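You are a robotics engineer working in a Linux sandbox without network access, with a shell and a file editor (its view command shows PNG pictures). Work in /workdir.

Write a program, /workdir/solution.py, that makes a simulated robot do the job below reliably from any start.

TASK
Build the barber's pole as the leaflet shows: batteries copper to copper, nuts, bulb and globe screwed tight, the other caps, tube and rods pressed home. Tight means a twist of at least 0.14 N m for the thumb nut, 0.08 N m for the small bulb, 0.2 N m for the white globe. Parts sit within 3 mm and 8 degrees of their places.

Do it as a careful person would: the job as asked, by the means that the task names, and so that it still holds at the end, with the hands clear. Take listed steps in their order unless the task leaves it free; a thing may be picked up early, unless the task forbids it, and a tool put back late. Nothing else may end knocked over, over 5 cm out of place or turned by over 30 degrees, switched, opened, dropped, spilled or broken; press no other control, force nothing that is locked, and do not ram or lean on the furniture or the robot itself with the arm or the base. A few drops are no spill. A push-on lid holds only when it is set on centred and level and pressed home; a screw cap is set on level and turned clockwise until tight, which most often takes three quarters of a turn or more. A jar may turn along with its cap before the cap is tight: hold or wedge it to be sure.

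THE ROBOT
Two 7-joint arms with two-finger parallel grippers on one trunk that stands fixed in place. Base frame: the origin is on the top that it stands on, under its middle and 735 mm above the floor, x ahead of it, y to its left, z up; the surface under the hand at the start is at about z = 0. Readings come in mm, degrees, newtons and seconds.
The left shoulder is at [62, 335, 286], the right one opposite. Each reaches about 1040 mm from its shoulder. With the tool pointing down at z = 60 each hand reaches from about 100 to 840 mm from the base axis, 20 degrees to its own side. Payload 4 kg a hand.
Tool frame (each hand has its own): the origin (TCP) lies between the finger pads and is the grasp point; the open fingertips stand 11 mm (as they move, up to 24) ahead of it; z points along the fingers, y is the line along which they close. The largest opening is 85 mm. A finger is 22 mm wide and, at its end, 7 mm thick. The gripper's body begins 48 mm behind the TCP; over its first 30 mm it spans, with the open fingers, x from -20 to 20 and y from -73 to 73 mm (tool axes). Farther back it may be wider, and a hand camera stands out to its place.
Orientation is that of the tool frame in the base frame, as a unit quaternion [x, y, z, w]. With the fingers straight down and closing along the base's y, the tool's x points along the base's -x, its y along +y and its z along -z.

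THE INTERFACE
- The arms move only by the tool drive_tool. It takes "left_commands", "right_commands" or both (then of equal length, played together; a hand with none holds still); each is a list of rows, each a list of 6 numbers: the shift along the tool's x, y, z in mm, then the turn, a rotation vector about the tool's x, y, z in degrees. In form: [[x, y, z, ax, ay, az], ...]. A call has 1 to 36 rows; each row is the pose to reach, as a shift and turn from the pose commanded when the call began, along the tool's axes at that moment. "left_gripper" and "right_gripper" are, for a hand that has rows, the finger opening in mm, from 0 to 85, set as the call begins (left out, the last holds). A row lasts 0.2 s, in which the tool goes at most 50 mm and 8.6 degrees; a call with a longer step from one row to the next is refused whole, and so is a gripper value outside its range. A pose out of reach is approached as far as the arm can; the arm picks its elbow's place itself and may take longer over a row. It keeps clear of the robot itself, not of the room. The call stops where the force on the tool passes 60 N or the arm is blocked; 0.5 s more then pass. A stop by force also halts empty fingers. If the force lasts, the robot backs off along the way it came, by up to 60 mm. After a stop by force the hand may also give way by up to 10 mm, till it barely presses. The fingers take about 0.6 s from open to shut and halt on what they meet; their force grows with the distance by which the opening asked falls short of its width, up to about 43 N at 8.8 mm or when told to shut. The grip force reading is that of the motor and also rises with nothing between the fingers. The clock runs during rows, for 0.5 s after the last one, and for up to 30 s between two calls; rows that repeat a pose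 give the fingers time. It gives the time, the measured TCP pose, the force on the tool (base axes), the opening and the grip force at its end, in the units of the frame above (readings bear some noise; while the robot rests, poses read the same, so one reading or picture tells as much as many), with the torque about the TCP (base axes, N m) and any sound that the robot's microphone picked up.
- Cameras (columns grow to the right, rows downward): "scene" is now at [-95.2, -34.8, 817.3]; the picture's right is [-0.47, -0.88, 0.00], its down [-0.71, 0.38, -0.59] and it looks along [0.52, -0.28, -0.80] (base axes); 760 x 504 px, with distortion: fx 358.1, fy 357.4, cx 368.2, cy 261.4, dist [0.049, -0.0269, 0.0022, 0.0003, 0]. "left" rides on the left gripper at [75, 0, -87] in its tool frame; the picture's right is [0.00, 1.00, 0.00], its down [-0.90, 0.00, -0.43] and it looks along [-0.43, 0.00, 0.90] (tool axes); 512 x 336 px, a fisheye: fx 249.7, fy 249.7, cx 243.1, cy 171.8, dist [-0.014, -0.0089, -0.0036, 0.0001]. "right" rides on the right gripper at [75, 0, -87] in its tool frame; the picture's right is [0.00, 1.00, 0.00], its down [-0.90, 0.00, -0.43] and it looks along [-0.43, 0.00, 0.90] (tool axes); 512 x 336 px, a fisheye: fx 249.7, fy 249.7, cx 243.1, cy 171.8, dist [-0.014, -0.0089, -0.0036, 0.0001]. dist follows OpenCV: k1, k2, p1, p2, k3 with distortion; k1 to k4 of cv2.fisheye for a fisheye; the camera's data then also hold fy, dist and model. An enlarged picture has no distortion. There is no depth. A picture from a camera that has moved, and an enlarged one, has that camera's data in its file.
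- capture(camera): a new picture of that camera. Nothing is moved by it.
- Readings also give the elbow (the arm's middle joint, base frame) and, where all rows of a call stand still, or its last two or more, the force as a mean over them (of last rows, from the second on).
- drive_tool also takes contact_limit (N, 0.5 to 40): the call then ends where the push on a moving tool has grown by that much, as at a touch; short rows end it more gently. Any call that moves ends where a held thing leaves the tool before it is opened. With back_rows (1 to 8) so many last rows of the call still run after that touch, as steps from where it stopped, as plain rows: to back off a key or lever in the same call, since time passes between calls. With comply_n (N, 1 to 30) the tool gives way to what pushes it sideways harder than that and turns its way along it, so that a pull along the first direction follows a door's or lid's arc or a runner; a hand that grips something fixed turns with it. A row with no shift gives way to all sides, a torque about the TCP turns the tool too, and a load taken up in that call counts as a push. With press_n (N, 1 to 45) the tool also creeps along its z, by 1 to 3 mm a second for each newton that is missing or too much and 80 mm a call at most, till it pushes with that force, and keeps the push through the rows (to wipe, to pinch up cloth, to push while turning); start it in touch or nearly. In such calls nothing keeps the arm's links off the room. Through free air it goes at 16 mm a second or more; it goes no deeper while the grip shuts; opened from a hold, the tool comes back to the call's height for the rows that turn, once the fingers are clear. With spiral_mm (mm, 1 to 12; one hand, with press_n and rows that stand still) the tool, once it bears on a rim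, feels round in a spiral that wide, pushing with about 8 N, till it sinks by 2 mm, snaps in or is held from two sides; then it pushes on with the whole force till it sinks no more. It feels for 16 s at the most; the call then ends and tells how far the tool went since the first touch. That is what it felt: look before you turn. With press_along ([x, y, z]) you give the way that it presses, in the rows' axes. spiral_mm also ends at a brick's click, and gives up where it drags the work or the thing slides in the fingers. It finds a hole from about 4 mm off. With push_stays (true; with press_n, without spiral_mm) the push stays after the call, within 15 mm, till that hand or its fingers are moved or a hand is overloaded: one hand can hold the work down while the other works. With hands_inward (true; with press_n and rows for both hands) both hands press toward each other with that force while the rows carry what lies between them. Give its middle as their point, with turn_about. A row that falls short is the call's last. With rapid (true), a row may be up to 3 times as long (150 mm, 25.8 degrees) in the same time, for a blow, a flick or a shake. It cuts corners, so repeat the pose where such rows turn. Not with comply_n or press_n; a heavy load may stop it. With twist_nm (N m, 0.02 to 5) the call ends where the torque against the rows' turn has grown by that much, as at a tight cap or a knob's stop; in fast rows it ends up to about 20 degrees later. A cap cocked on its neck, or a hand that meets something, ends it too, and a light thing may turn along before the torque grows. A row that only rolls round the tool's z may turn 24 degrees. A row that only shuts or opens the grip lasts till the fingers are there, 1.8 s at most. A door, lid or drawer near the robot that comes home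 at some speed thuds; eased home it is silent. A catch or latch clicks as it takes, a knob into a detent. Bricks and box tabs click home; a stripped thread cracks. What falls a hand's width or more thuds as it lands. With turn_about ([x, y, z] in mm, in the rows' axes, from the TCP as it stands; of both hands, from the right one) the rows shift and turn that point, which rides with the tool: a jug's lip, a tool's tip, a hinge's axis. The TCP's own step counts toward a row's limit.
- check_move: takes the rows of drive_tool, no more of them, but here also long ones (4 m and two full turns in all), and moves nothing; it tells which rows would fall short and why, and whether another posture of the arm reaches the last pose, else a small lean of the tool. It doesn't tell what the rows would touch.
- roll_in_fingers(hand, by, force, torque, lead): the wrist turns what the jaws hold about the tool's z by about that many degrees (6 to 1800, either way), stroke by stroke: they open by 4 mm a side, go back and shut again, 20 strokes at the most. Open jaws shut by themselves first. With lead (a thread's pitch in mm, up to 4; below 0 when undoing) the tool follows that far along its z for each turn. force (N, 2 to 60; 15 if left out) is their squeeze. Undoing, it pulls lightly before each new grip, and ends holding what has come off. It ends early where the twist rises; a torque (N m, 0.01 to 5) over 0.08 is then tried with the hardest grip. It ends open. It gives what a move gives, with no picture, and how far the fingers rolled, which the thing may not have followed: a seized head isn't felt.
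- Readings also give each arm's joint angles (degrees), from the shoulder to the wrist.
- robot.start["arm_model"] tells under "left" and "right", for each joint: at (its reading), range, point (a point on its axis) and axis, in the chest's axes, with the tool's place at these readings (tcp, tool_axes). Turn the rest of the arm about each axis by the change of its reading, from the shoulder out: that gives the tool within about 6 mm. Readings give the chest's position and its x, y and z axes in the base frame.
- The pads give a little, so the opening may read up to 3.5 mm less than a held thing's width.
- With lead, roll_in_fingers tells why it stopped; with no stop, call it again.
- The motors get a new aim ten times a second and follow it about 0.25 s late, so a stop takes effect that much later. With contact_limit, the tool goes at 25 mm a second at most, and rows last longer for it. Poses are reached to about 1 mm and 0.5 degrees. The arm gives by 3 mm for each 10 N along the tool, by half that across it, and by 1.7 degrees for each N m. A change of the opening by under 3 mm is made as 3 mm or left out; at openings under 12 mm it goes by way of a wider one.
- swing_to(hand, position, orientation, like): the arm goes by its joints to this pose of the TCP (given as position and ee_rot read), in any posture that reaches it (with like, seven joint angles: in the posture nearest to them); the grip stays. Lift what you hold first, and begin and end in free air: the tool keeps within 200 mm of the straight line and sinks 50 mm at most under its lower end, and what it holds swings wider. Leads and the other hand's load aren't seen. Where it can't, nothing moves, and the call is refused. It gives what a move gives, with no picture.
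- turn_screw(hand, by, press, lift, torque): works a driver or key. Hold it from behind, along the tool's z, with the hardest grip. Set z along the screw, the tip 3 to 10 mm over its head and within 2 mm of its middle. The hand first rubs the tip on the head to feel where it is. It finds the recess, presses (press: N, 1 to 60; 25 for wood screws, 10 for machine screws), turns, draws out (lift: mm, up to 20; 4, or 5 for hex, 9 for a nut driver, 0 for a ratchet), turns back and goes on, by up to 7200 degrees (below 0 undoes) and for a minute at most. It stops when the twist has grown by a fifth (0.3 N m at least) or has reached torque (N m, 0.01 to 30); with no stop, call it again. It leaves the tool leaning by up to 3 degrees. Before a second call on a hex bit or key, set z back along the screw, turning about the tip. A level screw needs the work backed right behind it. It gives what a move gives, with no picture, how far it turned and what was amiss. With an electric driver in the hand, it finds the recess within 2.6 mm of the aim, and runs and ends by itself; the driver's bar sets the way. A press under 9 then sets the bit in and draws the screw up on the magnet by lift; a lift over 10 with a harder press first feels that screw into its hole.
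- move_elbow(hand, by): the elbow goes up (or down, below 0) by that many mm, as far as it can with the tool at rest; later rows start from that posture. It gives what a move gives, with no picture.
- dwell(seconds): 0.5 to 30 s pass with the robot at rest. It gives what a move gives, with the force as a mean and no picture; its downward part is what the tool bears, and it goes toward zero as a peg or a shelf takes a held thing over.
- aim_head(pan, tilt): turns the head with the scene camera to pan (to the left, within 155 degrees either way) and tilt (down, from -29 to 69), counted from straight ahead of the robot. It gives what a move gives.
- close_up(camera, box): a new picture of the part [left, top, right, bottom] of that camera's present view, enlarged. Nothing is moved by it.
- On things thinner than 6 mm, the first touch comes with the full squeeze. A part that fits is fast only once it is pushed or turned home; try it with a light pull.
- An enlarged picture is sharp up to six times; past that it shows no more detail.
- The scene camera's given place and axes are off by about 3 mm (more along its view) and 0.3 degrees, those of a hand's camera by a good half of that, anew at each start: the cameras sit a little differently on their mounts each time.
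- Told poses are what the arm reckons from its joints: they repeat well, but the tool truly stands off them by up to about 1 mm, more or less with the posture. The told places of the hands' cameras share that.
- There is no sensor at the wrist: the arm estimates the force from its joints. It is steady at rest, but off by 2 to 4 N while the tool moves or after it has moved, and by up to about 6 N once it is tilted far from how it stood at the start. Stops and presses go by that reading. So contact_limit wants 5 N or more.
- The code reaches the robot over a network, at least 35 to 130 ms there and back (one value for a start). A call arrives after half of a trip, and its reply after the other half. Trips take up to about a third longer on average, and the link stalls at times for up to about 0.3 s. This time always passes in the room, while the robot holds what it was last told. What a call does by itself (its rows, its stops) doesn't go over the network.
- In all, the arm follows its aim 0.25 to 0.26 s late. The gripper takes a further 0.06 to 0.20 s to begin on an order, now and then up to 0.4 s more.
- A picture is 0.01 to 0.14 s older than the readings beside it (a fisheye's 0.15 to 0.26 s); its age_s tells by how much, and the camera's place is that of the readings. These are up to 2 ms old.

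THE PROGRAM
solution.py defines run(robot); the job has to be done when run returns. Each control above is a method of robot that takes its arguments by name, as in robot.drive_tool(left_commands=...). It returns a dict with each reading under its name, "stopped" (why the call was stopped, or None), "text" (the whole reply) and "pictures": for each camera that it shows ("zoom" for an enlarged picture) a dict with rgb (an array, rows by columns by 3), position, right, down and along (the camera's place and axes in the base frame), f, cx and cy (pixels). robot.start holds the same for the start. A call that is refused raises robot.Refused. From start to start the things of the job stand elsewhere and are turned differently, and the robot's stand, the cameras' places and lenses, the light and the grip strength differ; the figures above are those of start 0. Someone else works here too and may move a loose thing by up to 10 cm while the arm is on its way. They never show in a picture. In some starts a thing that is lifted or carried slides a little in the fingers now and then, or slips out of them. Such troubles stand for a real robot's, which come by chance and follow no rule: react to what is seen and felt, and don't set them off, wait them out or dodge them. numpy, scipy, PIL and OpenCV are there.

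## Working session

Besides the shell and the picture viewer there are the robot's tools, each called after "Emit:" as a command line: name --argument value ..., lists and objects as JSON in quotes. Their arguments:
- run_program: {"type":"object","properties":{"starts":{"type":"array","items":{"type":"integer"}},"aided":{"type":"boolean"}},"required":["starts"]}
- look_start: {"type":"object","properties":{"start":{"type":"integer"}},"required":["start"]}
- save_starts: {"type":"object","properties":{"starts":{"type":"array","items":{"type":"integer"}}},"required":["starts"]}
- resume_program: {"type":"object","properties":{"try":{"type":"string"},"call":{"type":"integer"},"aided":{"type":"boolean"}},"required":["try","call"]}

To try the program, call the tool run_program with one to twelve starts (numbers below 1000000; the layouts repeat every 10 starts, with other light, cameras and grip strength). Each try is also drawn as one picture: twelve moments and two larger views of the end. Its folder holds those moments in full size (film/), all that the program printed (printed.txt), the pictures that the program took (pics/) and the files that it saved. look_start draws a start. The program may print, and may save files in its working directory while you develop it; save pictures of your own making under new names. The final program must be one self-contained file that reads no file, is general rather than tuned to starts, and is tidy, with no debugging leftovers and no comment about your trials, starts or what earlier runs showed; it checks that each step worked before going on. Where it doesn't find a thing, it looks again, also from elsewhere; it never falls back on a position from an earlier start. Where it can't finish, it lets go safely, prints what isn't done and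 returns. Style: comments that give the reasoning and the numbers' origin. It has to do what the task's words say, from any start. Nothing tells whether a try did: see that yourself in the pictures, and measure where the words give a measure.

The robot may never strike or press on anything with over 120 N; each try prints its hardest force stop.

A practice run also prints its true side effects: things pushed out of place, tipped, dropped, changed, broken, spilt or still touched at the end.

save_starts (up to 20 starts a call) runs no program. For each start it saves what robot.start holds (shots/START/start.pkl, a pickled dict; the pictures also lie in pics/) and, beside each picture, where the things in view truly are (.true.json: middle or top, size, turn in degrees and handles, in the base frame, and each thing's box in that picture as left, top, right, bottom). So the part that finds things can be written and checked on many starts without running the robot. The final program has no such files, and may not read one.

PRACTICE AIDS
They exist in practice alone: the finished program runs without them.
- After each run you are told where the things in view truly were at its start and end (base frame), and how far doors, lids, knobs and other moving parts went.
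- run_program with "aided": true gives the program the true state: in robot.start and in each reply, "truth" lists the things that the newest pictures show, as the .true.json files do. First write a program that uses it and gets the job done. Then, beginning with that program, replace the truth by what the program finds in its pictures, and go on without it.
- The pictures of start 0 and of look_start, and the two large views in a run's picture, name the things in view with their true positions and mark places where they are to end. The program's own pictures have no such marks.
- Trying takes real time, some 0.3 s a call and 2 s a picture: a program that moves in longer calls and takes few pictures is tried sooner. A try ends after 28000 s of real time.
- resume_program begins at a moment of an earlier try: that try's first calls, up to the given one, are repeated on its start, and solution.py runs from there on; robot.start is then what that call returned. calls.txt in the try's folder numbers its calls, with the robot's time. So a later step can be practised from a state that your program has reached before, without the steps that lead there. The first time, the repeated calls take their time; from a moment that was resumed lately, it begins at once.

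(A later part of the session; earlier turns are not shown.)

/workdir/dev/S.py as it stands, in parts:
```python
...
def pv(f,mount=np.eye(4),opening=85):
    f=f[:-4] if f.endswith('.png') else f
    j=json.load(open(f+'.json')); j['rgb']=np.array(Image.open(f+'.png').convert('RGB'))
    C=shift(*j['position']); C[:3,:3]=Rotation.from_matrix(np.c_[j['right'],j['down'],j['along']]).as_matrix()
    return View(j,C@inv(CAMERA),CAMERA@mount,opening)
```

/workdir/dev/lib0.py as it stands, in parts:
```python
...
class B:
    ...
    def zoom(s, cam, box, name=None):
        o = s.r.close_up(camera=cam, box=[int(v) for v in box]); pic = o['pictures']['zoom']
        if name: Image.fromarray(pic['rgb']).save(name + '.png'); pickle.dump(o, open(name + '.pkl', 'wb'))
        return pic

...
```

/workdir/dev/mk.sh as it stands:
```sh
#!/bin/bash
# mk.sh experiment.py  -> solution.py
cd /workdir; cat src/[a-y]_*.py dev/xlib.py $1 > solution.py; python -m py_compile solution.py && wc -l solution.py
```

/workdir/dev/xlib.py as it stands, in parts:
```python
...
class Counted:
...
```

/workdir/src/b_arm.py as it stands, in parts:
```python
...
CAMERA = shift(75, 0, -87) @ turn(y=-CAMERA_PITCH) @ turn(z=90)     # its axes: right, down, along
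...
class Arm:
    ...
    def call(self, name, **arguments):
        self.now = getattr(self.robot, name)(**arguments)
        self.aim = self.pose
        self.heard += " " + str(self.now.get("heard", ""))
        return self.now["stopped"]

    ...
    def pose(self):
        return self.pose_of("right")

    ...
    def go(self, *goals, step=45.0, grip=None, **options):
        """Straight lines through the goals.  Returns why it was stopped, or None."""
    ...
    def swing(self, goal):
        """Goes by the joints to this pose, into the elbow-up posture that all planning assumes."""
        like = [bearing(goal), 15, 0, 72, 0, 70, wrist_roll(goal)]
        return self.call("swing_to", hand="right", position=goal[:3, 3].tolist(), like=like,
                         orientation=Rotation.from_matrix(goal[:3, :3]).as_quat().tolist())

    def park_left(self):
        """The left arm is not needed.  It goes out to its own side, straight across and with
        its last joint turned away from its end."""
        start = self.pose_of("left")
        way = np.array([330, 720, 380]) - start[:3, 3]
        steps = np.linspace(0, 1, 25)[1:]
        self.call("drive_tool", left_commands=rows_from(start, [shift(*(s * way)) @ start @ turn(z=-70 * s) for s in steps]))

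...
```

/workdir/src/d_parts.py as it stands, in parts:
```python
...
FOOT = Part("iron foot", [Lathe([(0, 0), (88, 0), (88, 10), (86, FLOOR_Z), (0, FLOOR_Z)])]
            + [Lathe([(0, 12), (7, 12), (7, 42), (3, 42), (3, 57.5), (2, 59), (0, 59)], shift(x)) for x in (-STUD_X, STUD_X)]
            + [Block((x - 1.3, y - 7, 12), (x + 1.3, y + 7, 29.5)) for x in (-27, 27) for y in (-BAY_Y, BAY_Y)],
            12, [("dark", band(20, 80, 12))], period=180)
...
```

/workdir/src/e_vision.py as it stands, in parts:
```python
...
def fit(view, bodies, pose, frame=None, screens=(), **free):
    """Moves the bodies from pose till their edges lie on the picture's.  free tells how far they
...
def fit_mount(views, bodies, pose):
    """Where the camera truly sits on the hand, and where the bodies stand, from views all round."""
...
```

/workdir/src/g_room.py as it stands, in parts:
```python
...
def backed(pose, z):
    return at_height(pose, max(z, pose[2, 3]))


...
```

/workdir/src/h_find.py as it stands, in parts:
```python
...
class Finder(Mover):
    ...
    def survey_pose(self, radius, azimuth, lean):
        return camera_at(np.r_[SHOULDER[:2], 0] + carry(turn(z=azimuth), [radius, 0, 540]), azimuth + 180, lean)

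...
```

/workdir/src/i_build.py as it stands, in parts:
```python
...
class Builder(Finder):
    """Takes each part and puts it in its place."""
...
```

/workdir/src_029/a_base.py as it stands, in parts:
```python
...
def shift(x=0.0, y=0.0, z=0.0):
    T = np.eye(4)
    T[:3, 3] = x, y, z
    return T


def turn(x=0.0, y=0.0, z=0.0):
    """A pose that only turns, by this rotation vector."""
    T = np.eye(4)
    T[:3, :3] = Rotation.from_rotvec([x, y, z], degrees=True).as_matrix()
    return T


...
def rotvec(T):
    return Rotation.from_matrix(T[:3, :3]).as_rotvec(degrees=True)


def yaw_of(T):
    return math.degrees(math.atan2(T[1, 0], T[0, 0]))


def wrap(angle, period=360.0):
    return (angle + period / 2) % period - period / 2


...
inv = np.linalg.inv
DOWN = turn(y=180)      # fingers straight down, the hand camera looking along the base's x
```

```bash
cd /workdir; ls runs/032_start61/pics | sed -n 7,12p; cat > dev/t25.py <<'E'
from S import *
np.set_printoptions(suppress=True,linewidth=200)
def camof(j):
    C=shift(*j['position']); C[:3,:3]=Rotation.from_matrix(np.c_[j['right'],j['down'],j['along']]).as_matrix(); return C
def load(s):
    d=f'/workdir/runs/032_start{s}'; data=pickle.load(open(d+'/data.pkl','rb')); fs=sorted(glob.glob(d+'/pics/*zoom.png')); assert len(fs)==len(data)
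    for e,f in zip(data,fs):
        j=json.load(open(f[:-4]+'.json')); e['C']=camof(j); e['age']=j['age_s']; e['v']=pv(f)
    return data
if __name__=='__main__':
  for s in sys.argv[1:]:
    data=load(s); F=data[0]['F']
    late=[e['v'] for e in data if e['k']==1]
    mount,P=fit_mount(late,FOOT.bodies,F); M=inv(CAMERA)@mount
    print(s,'mount',M[:3,3].round(2),rotvec(M).round(2),P[:2,3].round(2),round(yaw_of(P),2))
    for e in data:
        v=e['v']; v.camera=v.tool@mount
        p,sc=fit(v,FOOT.bodies,P,x=3,y=3,z=4,az=1.5); N=e['pose']@CAMERA
        print(e['tag'],e['k'],'%.2f'%e['age'],'j7 %4.0f'%e['joints'][6],'res',(p-P)[:3,3].round(2),'%.2f'%wrap(yaw_of(p)-yaw_of(P)),'| cam-tool',(e['C']-N)[:3,3].round(2),rotvec(e['C']@inv(N)).round(2),'| pose-goal',(e['pose']-e['goal'])[:3,3].round(1),rotvec(e['pose']@inv(e['goal'])).round(2))
E
cd dev; python t25.py 63 & python t25.py 61 > /tmp/o61; wait; cat /tmp/o61
```

```text
009_zoom.json
009_zoom.png
011_zoom.json
011_zoom.png
013_zoom.json
013_zoom.png
63 mount [ 1.33  0.63 -1.88] [-0.02 -0.21  0.12] [ 405.75 -203.07] 133.21
tcp 0 0.21 j7 -132 res [1.19 0.29 0.22] 0.01 | cam-tool [-0.41  0.73 -0.14] [0.05 0.04 0.05] | pose-goal [-0.2 -0.1 -0.7] [-0.13  0.19  0.04]
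tcp 1 0.19 j7 -132 res [0.2  0.2  0.58] -0.07 | cam-tool [-0.47  0.83 -0.32] [0.02 0.05 0.03] | pose-goal [-0.1 -0.2 -0.2] [-0.07  0.09  0.04]
tcp 0 0.21 j7 -132 res [1.64 1.13 0.58] -0.02 | cam-tool [-0.71  1.03 -0.34] [0.03 0.08 0.07] | pose-goal [ 1.   0.2 -0.1] [-0.13  0.19  0.04]
tcp 1 0.19 j7 -132 res [0.13 0.26 0.53] -0.06 | cam-tool [-0.87  0.69 -0.21] [0.09 0.09 0.04] | pose-goal [0.6 0.  0.1] [-0.16  0.03  0.04]
tcp 0 0.20 j7 -135 res [0.84 0.4  1.13] -0.01 | cam-tool [-0.29  0.96 -0.28] [0.04 0.06 0.18] | pose-goal [-0.1 -0.5 -0.2] [ 0.07 -0.09 -0.12]
tcp 1 0.19 j7 -135 res [0.42 0.09 0.22] -0.03 | cam-tool [-0.25  1.06 -0.35] [0.   0.05 0.16] | pose-goal [ 0.  -0.5  0.3] [ 0.13 -0.19 -0.12]
tcp 0 0.20 j7  -35 res [ 0.02 -0.32 -0.11] 0.05 | cam-tool [-0.38  0.78 -0.32] [ 0.11 -0.03  0.09] | pose-goal [-0.1  0.6  0.6] [-0.22 -0.14  0.14]
tcp 1 0.20 j7  -35 res [-0.01 -0.31 -0.06] 0.05 | cam-tool [-0.41  0.73 -0.22] [ 0.11 -0.03  0.13] | pose-goal [-0.2  0.7  0.5] [-0.22 -0.14  0.03]
tcp 0 0.18 j7   61 res [-0.57  0.18 -0.72] 0.03 | cam-tool [-0.08  0.84 -0.24] [0.06 0.06 0.12] | pose-goal [ 0.1  0.1 -0.1] [ 0.05  0.1  -0.02]
tcp 1 0.19 j7   61 res [-0.32 -0.06 -0.65] -0.03 | cam-tool [-0.47  0.87 -0.33] [ 0.01 -0.04  0.06] | pose-goal [ 0.1  0.4 -0. ] [ 0.2   0.16 -0.02]
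tcp 0 0.18 j7   70 res [-1.01 -0.9  -0.83] -0.02 | cam-tool [-0.44  0.96 -0.06] [0.04 0.07 0.03] | pose-goal [-0.6 -0.4 -0.3] [ 0.26  0.01 -0.02]
tcp 1 0.19 j7   70 res [-0.24  0.19 -0.86] -0.02 | cam-tool [-0.21  1.1  -0.3 ] [0.09 0.08 0.03] | pose-goal [ 0.  -0.4 -0. ] [ 0.15  0.06 -0.02]
tcp 0 0.20 j7  -27 res [ 0.13  0.01 -0.24] -0.02 | cam-tool [-0.35  1.24 -0.51] [-0.03  0.04  0.2 ] | pose-goal [ 0.9  0.  -0. ] [ 0.11  0.01 -0.44]
tcp 1 0.21 j7  -26 res [ 0.2  -0.01 -0.03] 0.01 | cam-tool [-0.19  1.14 -0.51] [-0.04  0.05  0.09] | pose-goal [ 0.8  0.  -0.1] [ 0.11  0.01 -0.21]
tcp 0 0.18 j7  -28 res [0.07 0.25 0.6 ] -0.07 | cam-tool [-0.04  0.72 -0.24] [0.04 0.04 0.05] | pose-goal [0.7 0.1 0.2] [-0.13  0.1   0.14]
tcp 1 0.18 j7  -28 res [-0.05 -0.17  0.07] 0.03 | cam-tool [-0.27  0.54 -0.49] [0.04 0.05 0.04] | pose-goal [-0.2  0.4  0.2] [-0.11 -0.01  0.14]
cam 0 0.20 j7 -154 res [0.29 0.27 0.07] -0.19 | cam-tool [-0.64  0.89  0.  ] [-0.03  0.02  0.09] | pose-goal [-0.4  0.5 -0.3] [-0.24 -0.27 -0.07]
cam 1 0.20 j7 -154 res [0.17 0.06 0.16] -0.01 | cam-tool [-0.62  0.89 -0.1 ] [-0.02  0.04  0.06] | pose-goal [-0.5  0.3  0. ] [-0.24 -0.27  0.09]
cam 0 0.18 j7  -85 res [-0.44 -0.08  0.02] -0.11 | cam-tool [-0.32  1.01 -0.16] [-0.03  0.1   0.09] | pose-goal [ 0.5 -0.3  0.1] [ 0.19 -0.18  0.29]
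cam 1 0.18 j7  -85 res [-0.13 -0.16  0.15] -0.03 | cam-tool [-0.35  0.82 -0.06] [0.03 0.01 0.12] | pose-goal [ 0.4 -0.1  0. ] [ 0.11 -0.03  0.18]
cam 0 0.20 j7    4 res [-0.26 -0.22 -0.7 ] 0.10 | cam-tool [-0.16  1.   -0.23] [0.03 0.08 0.14] | pose-goal [0.  0.1 0.2] [ 0.21 -0.15  0.06]
cam 1 0.18 j7    3 res [-0.18 -0.33 -0.5 ] 0.04 | cam-tool [-0.27  1.08 -0.23] [-0.03  0.05  0.15] | pose-goal [-0.1  0.2  0.1] [ 0.21 -0.15 -0.04]
cam 0 0.20 j7   78 res [ 0.08  1.01 -2.17] 0.02 | cam-tool [-0.45  1.1  -0.29] [ 0.05 -0.    0.02] | pose-goal [-0.7  0.4 -0.8] [-0.07  0.15  0.11]
cam 1 0.20 j7   77 res [-0.42  0.46 -1.3 ] 0.08 | cam-tool [-0.54  1.15 -0.5 ] [-0.04  0.04  0.14] | pose-goal [-0.5  0.  -0.3] [ 0.    0.   -0.15]
61 mount [1.91 0.65 1.31] [0.16 0.03 0.02] [ 436.54 -248.39] 139.82
tcp 0 0.23 j7 -131 res [-0.06 -0.08  0.84] 0.01 | cam-tool [ 0.72 -1.01  0.02] [ 0.03  0.05 -0.01] | pose-goal [ 0.1  0.  -1. ] [-0.1  -0.06  0.09]
tcp 1 0.25 j7 -131 res [-0.22 -0.08  0.29] -0.03 | cam-tool [ 0.82 -1.01 -0.38] [ 0.04  0.02 -0.02] | pose-goal [ 0.1  0.  -0.5] [-0.1  -0.06  0.09]
tcp 0 0.23 j7 -130 res [0.25 0.01 0.07] -0.02 | cam-tool [ 0.19 -0.56 -0.03] [-0.01 -0.09 -0.04] | pose-goal [ 0.8 -1.2 -0.6] [-0.06  0.1   0.09]
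tcp 1 0.26 j7 -130 res [-0.19 -0.17  0.07] -0.03 | cam-tool [ 0.42 -0.71 -0.38] [ 0.03  0.01 -0.02] | pose-goal [ 0.4 -1.  -0.2] [-0.1  -0.06  0.09]
tcp 0 0.26 j7 -131 res [ 0.73 -0.03  0.35] -0.02 | cam-tool [ 0.92 -0.61 -0.18] [ 0.04  0.06 -0.01] | pose-goal [-0.1 -0.1 -0.3] [-0.1  -0.06  0.09]
tcp 1 0.24 j7 -131 res [0.09 0.03 0.08] -0.05 | cam-tool [ 0.92 -0.61 -0.38] [ 0.05  0.02 -0.03] | pose-goal [-0.2 -0.2  0.2] [-0.1  -0.06  0.09]
tcp 0 0.23 j7  -29 res [0.28 0.21 0.22] -0.01 | cam-tool [ 0.91 -0.73 -0.15] [0.07 0.04 0.01] | pose-goal [-0.1  0.6  0. ] [ 0.11  0.12 -0.35]
tcp 1 0.23 j7  -29 res [ 0.16 -0.13  0.25] 0.05 | cam-tool [ 0.9  -0.68 -0.05] [0.07 0.02 0.05] | pose-goal [-0.1  0.6  0.1] [ 0.11  0.12 -0.46]
tcp 0 0.24 j7   67 res [-0.28  0.05 -0.07] -0.10 | cam-tool [ 0.73 -0.57 -0.21] [0.04 0.06 0.02] | pose-goal [-0.1 -0.7  0.5] [ 0.15 -0.21 -0.22]
tcp 1 0.26 j7   67 res [ 0.1  -0.12  0.1 ] 0.01 | cam-tool [ 0.73 -0.79 -0.04] [0.13 0.   0.05] | pose-goal [-0.2 -0.6  0.5] [ 0.05 -0.16 -0.33]
tcp 0 0.23 j7   76 res [-0.51 -0.18 -0.98] -0.05 | cam-tool [ 0.67 -0.45 -0.13] [0.09 0.05 0.05] | pose-goal [0.1 0.5 0. ] [-0.1   0.05  0.19]
tcp 1 0.24 j7   76 res [-0.06  0.03 -0.12] -0.01 | cam-tool [ 0.62 -0.47 -0.16] [0.02 0.01 0.04] | pose-goal [0.1 0.5 0. ] [-0.05  0.16  0.19]
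tcp 0 0.23 j7  -24 res [ 0.22 -0.05  0.25] 0.14 | cam-tool [ 0.77 -0.36 -0.05] [ 0.03 -0.07  0.12] | pose-goal [ 0.2 -0.1  0. ] [-0.01  0.34 -0.23]
tcp 1 0.25 j7  -24 res [ 0.08 -0.03  0.14] 0.02 | cam-tool [ 0.79 -0.56 -0.15] [ 0.02 -0.05 -0.03] | pose-goal [ 0.2 -0.2 -0.1] [-0.01  0.34 -0.  ]
tcp 0 0.24 j7  -25 res [ 0.82  0.36 -0.34] 0.01 | cam-tool [ 0.81 -0.25  0.2 ] [-0.01 -0.1   0.01] | pose-goal [-0.5  0.3 -0.2] [ 0. -0. -0.]
tcp 1 0.24 j7  -25 res [-0.04  0.1   0.4 ] 0.02 | cam-tool [ 0.76 -0.61  0.01] [ 0.08  0.07 -0.02] | pose-goal [-0.3  0.4 -0.1] [-0.11 -0.23 -0.  ]
cam 0 0.25 j7 -149 res [ 0.77 -0.99 -0.29] 0.10 | cam-tool [ 1.02 -1.42 -0.23] [-0.06  0.   -0.03] | pose-goal [0.1 1.  0.1] [-0.05 -0.15  0.24]
cam 1 0.24 j7 -149 res [ 0.02 -0.06 -0.31] 0.01 | cam-tool [ 0.84 -0.73 -0.4 ] [ 0.07  0.07 -0.04] | pose-goal [0.4 0.1 0.1] [-0.15 -0.21  0.29]
cam 0 0.25 j7  -82 res [-0.12  0.27  0.11] -0.08 | cam-tool [ 1.15 -0.6  -0.18] [ 0.05  0.06 -0.  ] | pose-goal [ 0.  -0.7  0.2] [-0.08 -0.21  0.07]
cam 1 0.24 j7  -82 res [ 0.06  0.03 -0.1 ] -0.01 | cam-tool [ 1.24 -0.69 -0.38] [0.06 0.11 0.01] | pose-goal [ 0.1 -0.6  0.1] [-0.08 -0.21 -0.04]
cam 0 0.23 j7   10 res [0.21 0.31 0.31] -0.09 | cam-tool [ 0.43 -0.41 -0.5 ] [-0.02 -0.04 -0.  ] | pose-goal [-0.   0.   0.3] [0.37 0.29 0.06]
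cam 1 0.25 j7   10 res [-0.23  0.21 -0.23] 0.01 | cam-tool [ 0.5  -0.57 -0.54] [ 0.04 -0.   -0.07] | pose-goal [0.1 0.1 0.4] [0.27 0.24 0.06]
cam 0 0.23 j7   82 res [ 0.03  0.45 -0.09] 0.09 | cam-tool [ 0.26 -0.6  -0.34] [0.11 0.04 0.06] | pose-goal [0.7 0.2 0. ] [ 0.05  0.11 -0.23]
cam 1 0.24 j7   82 res [ 0.3   0.04 -0.31] -0.01 | cam-tool [ 0.92 -0.54 -0.24] [ 0.08 -0.01 -0.01] | pose-goal [-0.  -0.1 -0.2] [ 0.05  0.11 -0.28]
```

```bash
cd /workdir/dev; cat > t26.py <<'E'
from t25 import *
for s in sys.argv[1:]:
    data=load(s); F=data[0]['F']
    dr=np.mean([rotvec(e['C']@inv(e['pose']@CAMERA)) for e in data],0); dp=np.mean([(e['C']-e['pose']@CAMERA)[:3,3] for e in data],0)
    late=[e for e in data if e['k']==1]
    print(s,'dr',dr.round(3),'dp',dp.round(2))
    for var in ('told','toolpos','means','tool'):
        for e in late:
            T=e['C']@inv(CAMERA)
            if var=='tool': T=e['pose']
            elif var!='told':
                C=e['C'].copy(); C[:3,:3]=turn(*-dr)[:3,:3]@C[:3,:3]; C[:3,3]-=dp; T=C@inv(CAMERA)
                if var=='toolpos': T[:3,3]=e['pose'][:3,3]
            e['v'].tool=T
        for sel in (range(12),(0,1,2,4,5,7)):
            mount,P=fit_mount([late[i]['v'] for i in sel],FOOT.bodies,F); M=inv(CAMERA)@mount; R=[]
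            for e in late:
                v=e['v']; v.camera=v.tool@mount; p,sc=fit(v,FOOT.bodies,P,x=2,y=2,az=1); R.append((p-P)[:2,3])
            R=np.array(R)
            y=(mount@inv(CAMERA))[:3,3]
            print(' %-8s'%var,len(sel),M[:3,3].round(2),rotvec(M).round(2),'tcp err',y.round(2),P[:2,3].round(2),'%.2f'%yaw_of(P),'rms %.2f'%np.sqrt((R**2).sum(1).mean()),'cam views',R[8:].round(1).tolist())
E
python t26.py 63 64 & python t26.py 61 > /tmp/o61; wait; cat /tmp/o61
```

```text
63 dr [0.026 0.041 0.091] dp [-0.38  0.92 -0.27]
 told     12 [ 1.33  0.63 -1.88] [-0.02 -0.21  0.12] tcp err [ 0.2   0.86 -2.  ] [ 405.75 -203.07] 133.21 rms 0.36 cam views [[0.2, 0.0], [-0.1, -0.2], [-0.2, -0.3], [-0.2, 0.5]]
 told     6 [ 2.36  0.87 -1.68] [ 0.01 -0.41  0.33] tcp err [-0.04  1.39 -1.87] [ 405.79 -202.85] 132.92 rms 0.62 cam views [[-0.4, 0.3], [-0.7, -0.9], [0.2, -1.1], [0.3, 0.7]]
 toolpos  12 [ 1.25  0.61 -1.75] [ 0.01 -0.14  0.06] tcp err [ 0.23  0.95 -1.83] [ 406.31 -204.1 ] 133.20 rms 0.38 cam views [[0.2, 0.1], [-0.1, -0.2], [-0.3, -0.3], [-0.2, 0.4]]
 toolpos  6 [ 2.07  1.3  -1.48] [ 0.12 -0.31  0.39] tcp err [-0.34  1.28 -1.74] [ 406.38 -203.85] 132.80 rms 0.71 cam views [[-0.4, 0.5], [-0.9, -0.9], [0.1, -1.3], [0.5, 0.5]]
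 means    12 [ 1.32  0.43 -1.67] [-0.05 -0.17  0.04] tcp err [ 0.26  0.97 -1.75] [ 406.31 -204.11] 133.21 rms 0.37 cam views [[0.1, 0.0], [-0.1, -0.2], [-0.2, -0.3], [-0.2, 0.5]]
 means    6 [ 2.31  0.77 -1.44] [ 0.01 -0.37  0.26] tcp err [-0.06  1.46 -1.61] [ 406.38 -203.9 ] 132.91 rms 0.62 cam views [[-0.4, 0.3], [-0.8, -0.8], [0.1, -1.1], [0.3, 0.7]]
 tool     12 [ 0.9   0.42 -1.87] [-0.02 -0.08  0.17] tcp err [ 0.4   0.65 -1.89] [ 406.35 -204.14] 133.10 rms 0.43 cam views [[0.1, 0.2], [-0.2, -0.2], [-0.2, -0.1], [-0.3, 0.7]]
 tool     6 [ 2.21  1.5  -1.53] [ 0.16 -0.35  0.57] tcp err [-0.44  1.23 -1.82] [ 406.4  -203.91] 132.66 rms 0.86 cam views [[-0.6, 0.8], [-1.2, -1.1], [0.4, -1.3], [0.6, 1.0]]
64 dr [-0.068 -0.029 -0.014] dp [-0.53  1.   -0.37]
 told     12 [-1.17 -1.49  0.87] [-0.02 -0.03  0.12] tcp err [ 0.94 -1.29  1.4 ] [ 410.92 -196.66] 141.04 rms 0.14 cam views [[0.0, 0.1], [0.1, -0.2], [-0.2, 0.1], [0.1, 0.0]]
 told     6 [-0.97 -1.55  0.92] [-0.04 -0.09  0.25] tcp err [ 0.95 -1.27  1.44] [ 410.91 -196.65] 140.89 rms 0.21 cam views [[-0.1, 0.3], [-0.1, -0.4], [0.0, -0.1], [0.3, 0.2]]
 toolpos  12 [-1.74 -1.58  1.16] [0.   0.07 0.17] tcp err [ 0.93 -1.69  1.73] [ 411.36 -197.33] 141.05 rms 0.13 cam views [[0.2, 0.1], [-0.0, 0.1], [0.0, -0.0], [0.1, 0.1]]
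 toolpos  6 [-1.92 -1.28  1.27] [0.05 0.1  0.2 ] tcp err [ 0.69 -1.84  1.76] [ 411.35 -197.39] 141.00 rms 0.18 cam views [[0.3, 0.3], [-0.1, 0.2], [-0.1, -0.1], [0.1, 0.0]]
 means    12 [-1.17 -1.6   1.22] [-0.01 -0.04  0.13] tcp err [ 0.91 -1.31  1.78] [ 411.31 -197.36] 141.04 rms 0.15 cam views [[0.1, 0.1], [0.1, -0.3], [-0.1, 0.0], [0.1, -0.0]]
 means    6 [-0.85 -1.7   1.24] [-0.03 -0.11  0.25] tcp err [ 0.95 -1.2   1.81] [ 411.3  -197.31] 140.89 rms 0.22 cam views [[-0.1, 0.2], [-0.1, -0.5], [0.1, -0.2], [0.3, 0.1]]
 tool     12 [-1.52 -1.53  1.25] [0.02 0.02 0.14] tcp err [ 0.88 -1.56  1.82] [ 411.4  -197.38] 141.04 rms 0.17 cam views [[0.3, 0.1], [-0.0, -0.0], [-0.2, 0.0], [-0.0, 0.2]]
 tool     6 [-2.   -1.02  1.23] [0.11 0.11 0.04] tcp err [ 0.56 -1.8   1.7 ] [ 411.43 -197.47] 141.16 rms 0.30 cam views [[0.6, 0.1], [0.1, 0.4], [-0.5, 0.2], [-0.2, -0.0]]
61 dr [0.044 0.015 0.004] dp [ 0.75 -0.65 -0.2 ]
 told     12 [1.91 0.65 1.31] [0.16 0.03 0.02] tcp err [-0.91  1.95  1.11] [ 436.54 -248.39] 139.82 rms 0.19 cam views [[0.0, -0.0], [0.0, 0.0], [-0.3, 0.2], [0.3, 0.0]]
 told     6 [1.96 0.38 1.45] [ 0.12  0.03 -0.06] tcp err [-0.78  2.05  1.31] [ 436.47 -248.4 ] 139.88 rms 0.21 cam views [[0.1, -0.1], [0.1, 0.1], [-0.2, 0.3], [0.3, -0.0]]
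 toolpos  12 [1.8  0.63 1.47] [0.19 0.02 0.08] tcp err [-0.92  1.8   1.29] [ 435.83 -247.95] 139.75 rms 0.16 cam views [[-0.0, 0.0], [-0.2, 0.1], [0.1, 0.2], [0.1, -0.1]]
 toolpos  6 [2.   0.54 1.53] [ 0.17 -0.03  0.27] tcp err [-0.89  1.79  1.37] [ 435.81 -247.95] 139.53 rms 0.26 cam views [[-0.3, 0.2], [-0.4, -0.1], [0.4, -0.0], [0.3, 0.1]]
 means    12 [1.91 0.54 1.49] [0.15 0.03 0.01] tcp err [-0.9   1.96  1.31] [ 435.86 -247.94] 139.82 rms 0.19 cam views [[0.0, 0.0], [0.0, 0.1], [-0.3, 0.2], [0.3, 0.0]]
 means    6 [1.84 0.31 1.62] [ 0.12  0.05 -0.06] tcp err [-0.79  1.97  1.49] [ 435.79 -247.97] 139.87 rms 0.22 cam views [[0.1, -0.0], [0.1, 0.2], [-0.3, 0.4], [0.3, 0.0]]
 tool     12 [1.88 0.58 1.47] [ 0.18 -0.02  0.2 ] tcp err [-0.89  1.74  1.3 ] [ 435.85 -247.98] 139.63 rms 0.19 cam views [[-0.0, 0.1], [-0.1, -0.0], [0.1, 0.2], [0.1, -0.0]]
 tool     6 [2.26 0.26 1.5 ] [ 0.11 -0.11  0.39] tcp err [-0.72  1.84  1.38] [ 435.83 -247.98] 139.39 rms 0.30 cam views [[-0.3, 0.3], [-0.3, -0.3], [0.4, -0.0], [0.4, 0.2]]
```

```bash
cd /workdir; cat > x/e17.py <<'E'
def run(robot):
    b=Builder(Counted(robot)); arm=b.arm; data=[]; rng=np.random.default_rng(int(abs(robot.start['right_position'][0])*10))
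    arm.park_left(); arm.go(backed(arm.aim, 400)); arm.swing(b.survey_pose(*b.SURVEY[0]))
    def rel(d,n,still):
        l=arm.pose[:3,:3].T@np.array(d,float)
        arm.call('drive_tool',right_commands=[[*(l*min((k+1)/n,1)),0,0,0] for k in range(n+still)]); return arm.pose
    arm.go(shift(430,-220,300)@turn(z=190)@DOWN)
    for k in range(10):
        G=shift(430+rng.uniform(-30,30),-220+rng.uniform(-30,30),215)@turn(z=190+rng.uniform(-70,70))@DOWN
        arm.go(shift(z=40)@G,shift(z=14)@G); P=[arm.pose]; arm.call('dwell',seconds=.6); P.append(arm.pose)
        P.append(rel([0,0,-9],2,2)); c=[]
        e=(P[-1]-G)[:2,3]; c.append(-e if k%2 else 0*e); P.append(rel([*c[-1],-3],2,2))
        e=(P[-1]-G)[:2,3]; c.append(-e if k%2 else rng.uniform(-1,1,2)); P.append(rel([*c[-1],-3],2,2))
        P.append(rel([0,0,-4],2,2))
        data.append((G,P,c))
    pickle.dump(data,open('data.pkl','wb'))
E
dev/mk.sh x/e17.py
```

```text
1440 solution.py
```

Emit:
run_program --starts '[61,63,64]'

```text
start 61: the program ran to its end; ended at 114 s after 64 calls; force stops 0; side effects: none; picture: runs/033_start61/film.png
truly, at the start (base frame, mm): iron pole foot middle [436.0, -248.0, 30.0], turned 140.0 degrees; gear motor middle [606.0, -224.0, 24.0], turned 136.0 degrees; round battery middle [649.0, -601.0, 19.0], turned 132.0 degrees; round battery middle [688.0, -566.0, 19.0], turned 132.0 degrees; red pole cover middle [571.0, -430.0, 23.0], turned 119.0 degrees; striped drum middle [293.0, -307.0, 70.0], turned 120.0 degrees; open sign middle [217.0, 137.0, 25.0], turned 126.0 degrees; thumb nut middle [677.0, -270.0, 7.0], turned 168.0 degrees; thumb nut middle [693.0, -326.0, 7.0], turned 125.0 degrees; ribbed switch cap middle [324.0, 94.0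, 8.0], turned 123.0 degrees; drive disc middle [763.0, -457.0, 15.0], turned 157.0 degrees; clear tube middle [156.0, -254.0, 80.0], turned 162.0 degrees; guard rod middle [202.0, -74.0, 92.0], turned 134.0 degrees; guard rod middle [174.0, -45.0, 92.0], turned 134.0 degrees; guard rod middle [146.0, -16.0, 92.0], turned 134.0 degrees; guard rod middle [118.0, 12.0, 92.0], turned 134.0 degrees
truly, at the end (base frame, mm): iron pole foot middle [436.0, -248.0, 30.0], turned 140.0 degrees; gear motor middle [606.0, -224.0, 24.0], turned 136.0 degrees; round battery middle [649.0, -601.0, 19.0], turned 132.0 degrees; round battery middle [688.0, -566.0, 19.0], turned 132.0 degrees; red pole cover middle [571.0, -430.0, 23.0], turned 119.0 degrees; striped drum middle [293.0, -307.0, 70.0], turned 120.0 degrees; open sign middle [217.0, 137.0, 25.0], turned 126.0 degrees; thumb nut middle [677.0, -270.0, 7.0], turned 168.0 degrees; thumb nut middle [693.0, -326.0, 7.0], turned 125.0 degrees; ribbed switch cap middle [324.0, 94.0, 8.0], turned 123.0 degrees; drive disc middle [763.0, -457.0, 15.0], turned 157.0 degrees; clear tube middle [156.0, -254.0, 80.0], turned 162.0 degrees; guard rod middle [202.0, -74.0, 92.0], turned 134.0 degrees; guard rod middle [174.0, -45.0, 92.0], turned 134.0 degrees; guard rod middle [146.0, -16.0, 92.0], turned 134.0 degrees; guard rod middle [118.0, 12.0, 92.0], turned 134.0 degrees

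start 63: the program ran to its end; ended at 105 s after 64 calls; force stops 0; side effects: none; picture: runs/033_start63/film.png
truly, at the start (base frame, mm): iron pole foot middle [406.0, -203.0, 30.0], turned 133.0 degrees; gear motor middle [640.0, -184.0, 24.0], turned 158.0 degrees; round battery middle [720.0, -504.0, 19.0], turned 153.0 degrees; round battery middle [743.0, -458.0, 19.0], turned 153.0 degrees; red pole cover middle [536.0, -370.0, 23.0], turned 136.0 degrees; striped drum middle [287.0, -300.0, 70.0], turned 159.0 degrees; open sign middle [206.0, 148.0, 25.0], turned 152.0 degrees; thumb nut middle [588.0, -220.0, 7.0], turned 102.0 degrees; thumb nut middle [623.0, -256.0, 7.0], turned 148.0 degrees; ribbed switch cap middle [271.0, 187.0, 8.0], turned 146.0 degrees; drive disc middle [723.0, -252.0, 15.0], turned 142.0 degrees; clear tube middle [171.0, -157.0, 80.0], turned 169.0 degrees; guard rod middle [148.0, 25.0, 92.0], turned 132.0 degrees; guard rod middle [121.0, 55.0, 92.0], turned 132.0 degrees; guard rod middle [94.0, 84.0, 92.0], turned 132.0 degrees; guard rod middle [67.0, 114.0, 92.0], turned 132.0 degrees
truly, at the end (base frame, mm): iron pole foot middle [406.0, -203.0, 30.0], turned 133.0 degrees; gear motor middle [640.0, -184.0, 24.0], turned 158.0 degrees; round battery middle [720.0, -504.0, 19.0], turned 153.0 degrees; round battery middle [743.0, -458.0, 19.0], turned 153.0 degrees; red pole cover middle [536.0, -370.0, 23.0], turned 136.0 degrees; striped drum middle [287.0, -300.0, 70.0], turned 159.0 degrees; open sign middle [206.0, 148.0, 25.0], turned 152.0 degrees; thumb nut middle [588.0, -220.0, 7.0], turned 102.0 degrees; thumb nut middle [623.0, -256.0, 7.0], turned 148.0 degrees; ribbed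 switch cap middle [271.0, 187.0, 8.0], turned 146.0 degrees; drive disc middle [723.0, -252.0, 15.0], turned 142.0 degrees; clear tube middle [171.0, -157.0, 80.0], turned 169.0 degrees; guard rod middle [148.0, 25.0, 92.0], turned 132.0 degrees; guard rod middle [121.0, 55.0, 92.0], turned 132.0 degrees; guard rod middle [94.0, 84.0, 92.0], turned 132.0 degrees; guard rod middle [67.0, 114.0, 92.0], turned 132.0 degrees

start 64: the program ran to its end; ended at 106 s after 64 calls; force stops 0; side effects: none; picture: runs/033_start64/film.png
truly, at the start (base frame, mm): iron pole foot middle [412.0, -197.0, 30.0], turned 141.0 degrees; gear motor middle [552.0, -117.0, 24.0], turned 124.0 degrees; round battery middle [656.0, -542.0, 19.0], turned 130.0 degrees; round battery middle [696.0, -509.0, 19.0], turned 130.0 degrees; red pole cover middle [543.0, -394.0, 23.0], turned 126.0 degrees; striped drum middle [258.0, -115.0, 70.0], turned 129.0 degrees; open sign middle [216.0, 158.0, 25.0], turned 135.0 degrees; thumb nut middle [678.0, -180.0, 7.0], turned 127.0 degrees; thumb nut middle [714.0, -379.0, 7.0], turned 112.0 degrees; ribbed switch cap middle [279.0, 202.0, 8.0], turned 139.0 degrees; drive disc middle [752.0, -327.0, 15.0], turned 170.0 degrees; clear tube middle [171.0, -139.0, 80.0], turned 123.0 degrees; guard rod middle [180.0, -17.0, 92.0], turned 129.0 degrees; guard rod middle [155.0, 14.0, 92.0], turned 129.0 degrees; guard rod middle [130.0, 46.0, 92.0], turned 129.0 degrees; guard rod middle [105.0, 77.0, 92.0], turned 129.0 degrees
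truly, at the end (base frame, mm): iron pole foot middle [412.0, -197.0, 30.0], turned 141.0 degrees; gear motor middle [552.0, -117.0, 24.0], turned 124.0 degrees; round battery middle [656.0, -542.0, 19.0], turned 130.0 degrees; round battery middle [696.0, -509.0, 19.0], turned 130.0 degrees; red pole cover middle [543.0, -394.0, 23.0], turned 126.0 degrees; striped drum middle [258.0, -115.0, 70.0], turned 129.0 degrees; open sign middle [216.0, 158.0, 25.0], turned 135.0 degrees; thumb nut middle [678.0, -180.0, 7.0], turned 127.0 degrees; thumb nut middle [714.0, -379.0, 7.0], turned 112.0 degrees; ribbed switch cap middle [279.0, 202.0, 8.0], turned 139.0 degrees; drive disc middle [752.0, -327.0, 15.0], turned 170.0 degrees; clear tube middle [171.0, -139.0, 80.0], turned 123.0 degrees; guard rod middle [180.0, -17.0, 92.0], turned 129.0 degrees; guard rod middle [155.0, 14.0, 92.0], turned 129.0 degrees; guard rod middle [130.0, 46.0, 92.0], turned 129.0 degrees; guard rod middle [105.0, 77.0, 92.0], turned 129.0 degrees
```

```bash
cd /workdir/dev; python - <<'E'
from S import *
np.set_printoptions(suppress=True,linewidth=200)
D=[d for s in (61,63,64) for d in pickle.load(open(f'/workdir/runs/033_start{s}/data.pkl','rb'))]
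E=np.array([[(p-G)[:2,3] for p in P] for G,P,c in D]); C=np.array([c for G,P,c in D]); T=np.array([[rotvec(p@inv(G)) for p in P] for G,P,c in D])
odd=np.arange(len(D))%2==1
rms=lambda a:np.sqrt((a**2).mean(0)).round(2).tolist()
print('uncorr',rms(E[~odd])); print('corr',rms(E[odd])); print('tilt',rms(T))
print('step err',rms(E[:,2]-E[:,1]),rms(E[:,3]-E[:,2]-C[:,0]),rms(E[:,4]-E[:,3]-C[:,1]),rms(E[:,5]-E[:,4]))
for k in (0,1):
  for a in (0,1):
    c=C[:,k,a]; d=(E[:,3+k]-E[:,2+k])[:,a]; print('gain',k,a,(c@d/(c@c)).round(2))
print('mean drift',(E[:,2]-E[:,1]).mean(0).round(2),(E[:,5]-E[:,4]).mean(0).round(2))
for e,c in list(zip(E,C))[:10]: print(e.round(1).tolist(),c.round(1).tolist())
E
```

```text
uncorr [[0.39, 0.33], [0.31, 0.34], [0.3, 0.32], [0.33, 0.35], [0.49, 0.67], [0.51, 0.63]]
corr [[0.4, 0.34], [0.34, 0.35], [0.27, 0.47], [0.25, 0.36], [0.29, 0.48], [0.33, 0.46]]
tilt [[0.17, 0.23, 0.18], [0.17, 0.22, 0.2], [0.17, 0.23, 0.2], [0.17, 0.23, 0.2], [0.17, 0.23, 0.2], [0.17, 0.22, 0.2]]
step err [0.3, 0.23] [0.21, 0.27] [0.31, 0.44] [0.38, 0.24]
gain 0 0 0.65
gain 0 1 1.36
gain 1 0 0.93
gain 1 1 1.19
mean drift [-0.07 -0.  ] [-0.07  0.08]
[[0.9, 0.4], [0.7, 0.4], [0.4, -0.1], [0.5, -0.0], [1.1, 0.1], [1.2, 0.2]] [[0.0, -0.0], [0.9, 0.4]]
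[[-0.2, 0.1], [-0.2, -0.0], [-0.1, 0.2], [-0.4, 0.4], [0.0, -0.5], [0.3, -0.4]] [[0.1, -0.2], [0.4, -0.4]]
[[0.2, -0.0], [-0.1, -0.0], [0.0, -0.1], [0.2, 0.1], [0.4, 0.1], [0.1, 0.1]] [[0.0, -0.0], [0.3, 0.5]]
[[-0.1, 0.5], [0.0, 0.5], [-0.2, 0.7], [-0.1, -0.3], [0.3, 0.0], [0.1, 0.1]] [[0.2, -0.7], [0.1, 0.3]]
[[-0.2, -0.2], [-0.2, -0.5], [0.1, -0.3], [-0.0, -0.4], [0.7, 0.4], [-0.4, 0.0]] [[0.0, -0.0], [-0.1, 0.4]]
[[1.0, 0.1], [0.6, 0.3], [0.5, 0.4], [0.2, -0.6], [0.4, 0.6], [-0.0, 0.6]] [[-0.5, -0.4], [-0.2, 0.6]]
[[-0.0, 0.3], [-0.0, 0.5], [-0.3, 0.4], [-0.1, 0.7], [0.2, 0.4], [-0.1, 0.5]] [[-0.0, 0.0], [-0.1, 0.3]]
[[-0.4, -0.2], [-0.0, -0.1], [-0.2, -0.3], [-0.2, -0.3], [0.4, 0.8], [0.5, 1.1]] [[0.2, 0.3], [0.2, 0.3]]
[[-0.3, -0.7], [-0.2, -0.6], [-0.5, -0.5], [-0.4, -0.5], [0.1, 0.7], [0.1, 0.6]] [[-0.0, -0.0], [0.6, 0.9]]
[[0.4, -0.5], [0.4, -0.5], [0.2, -0.4], [-0.1, 0.5], [-0.1, -0.5], [0.3, -0.1]] [[-0.2, 0.4], [0.1, -0.5]]
```

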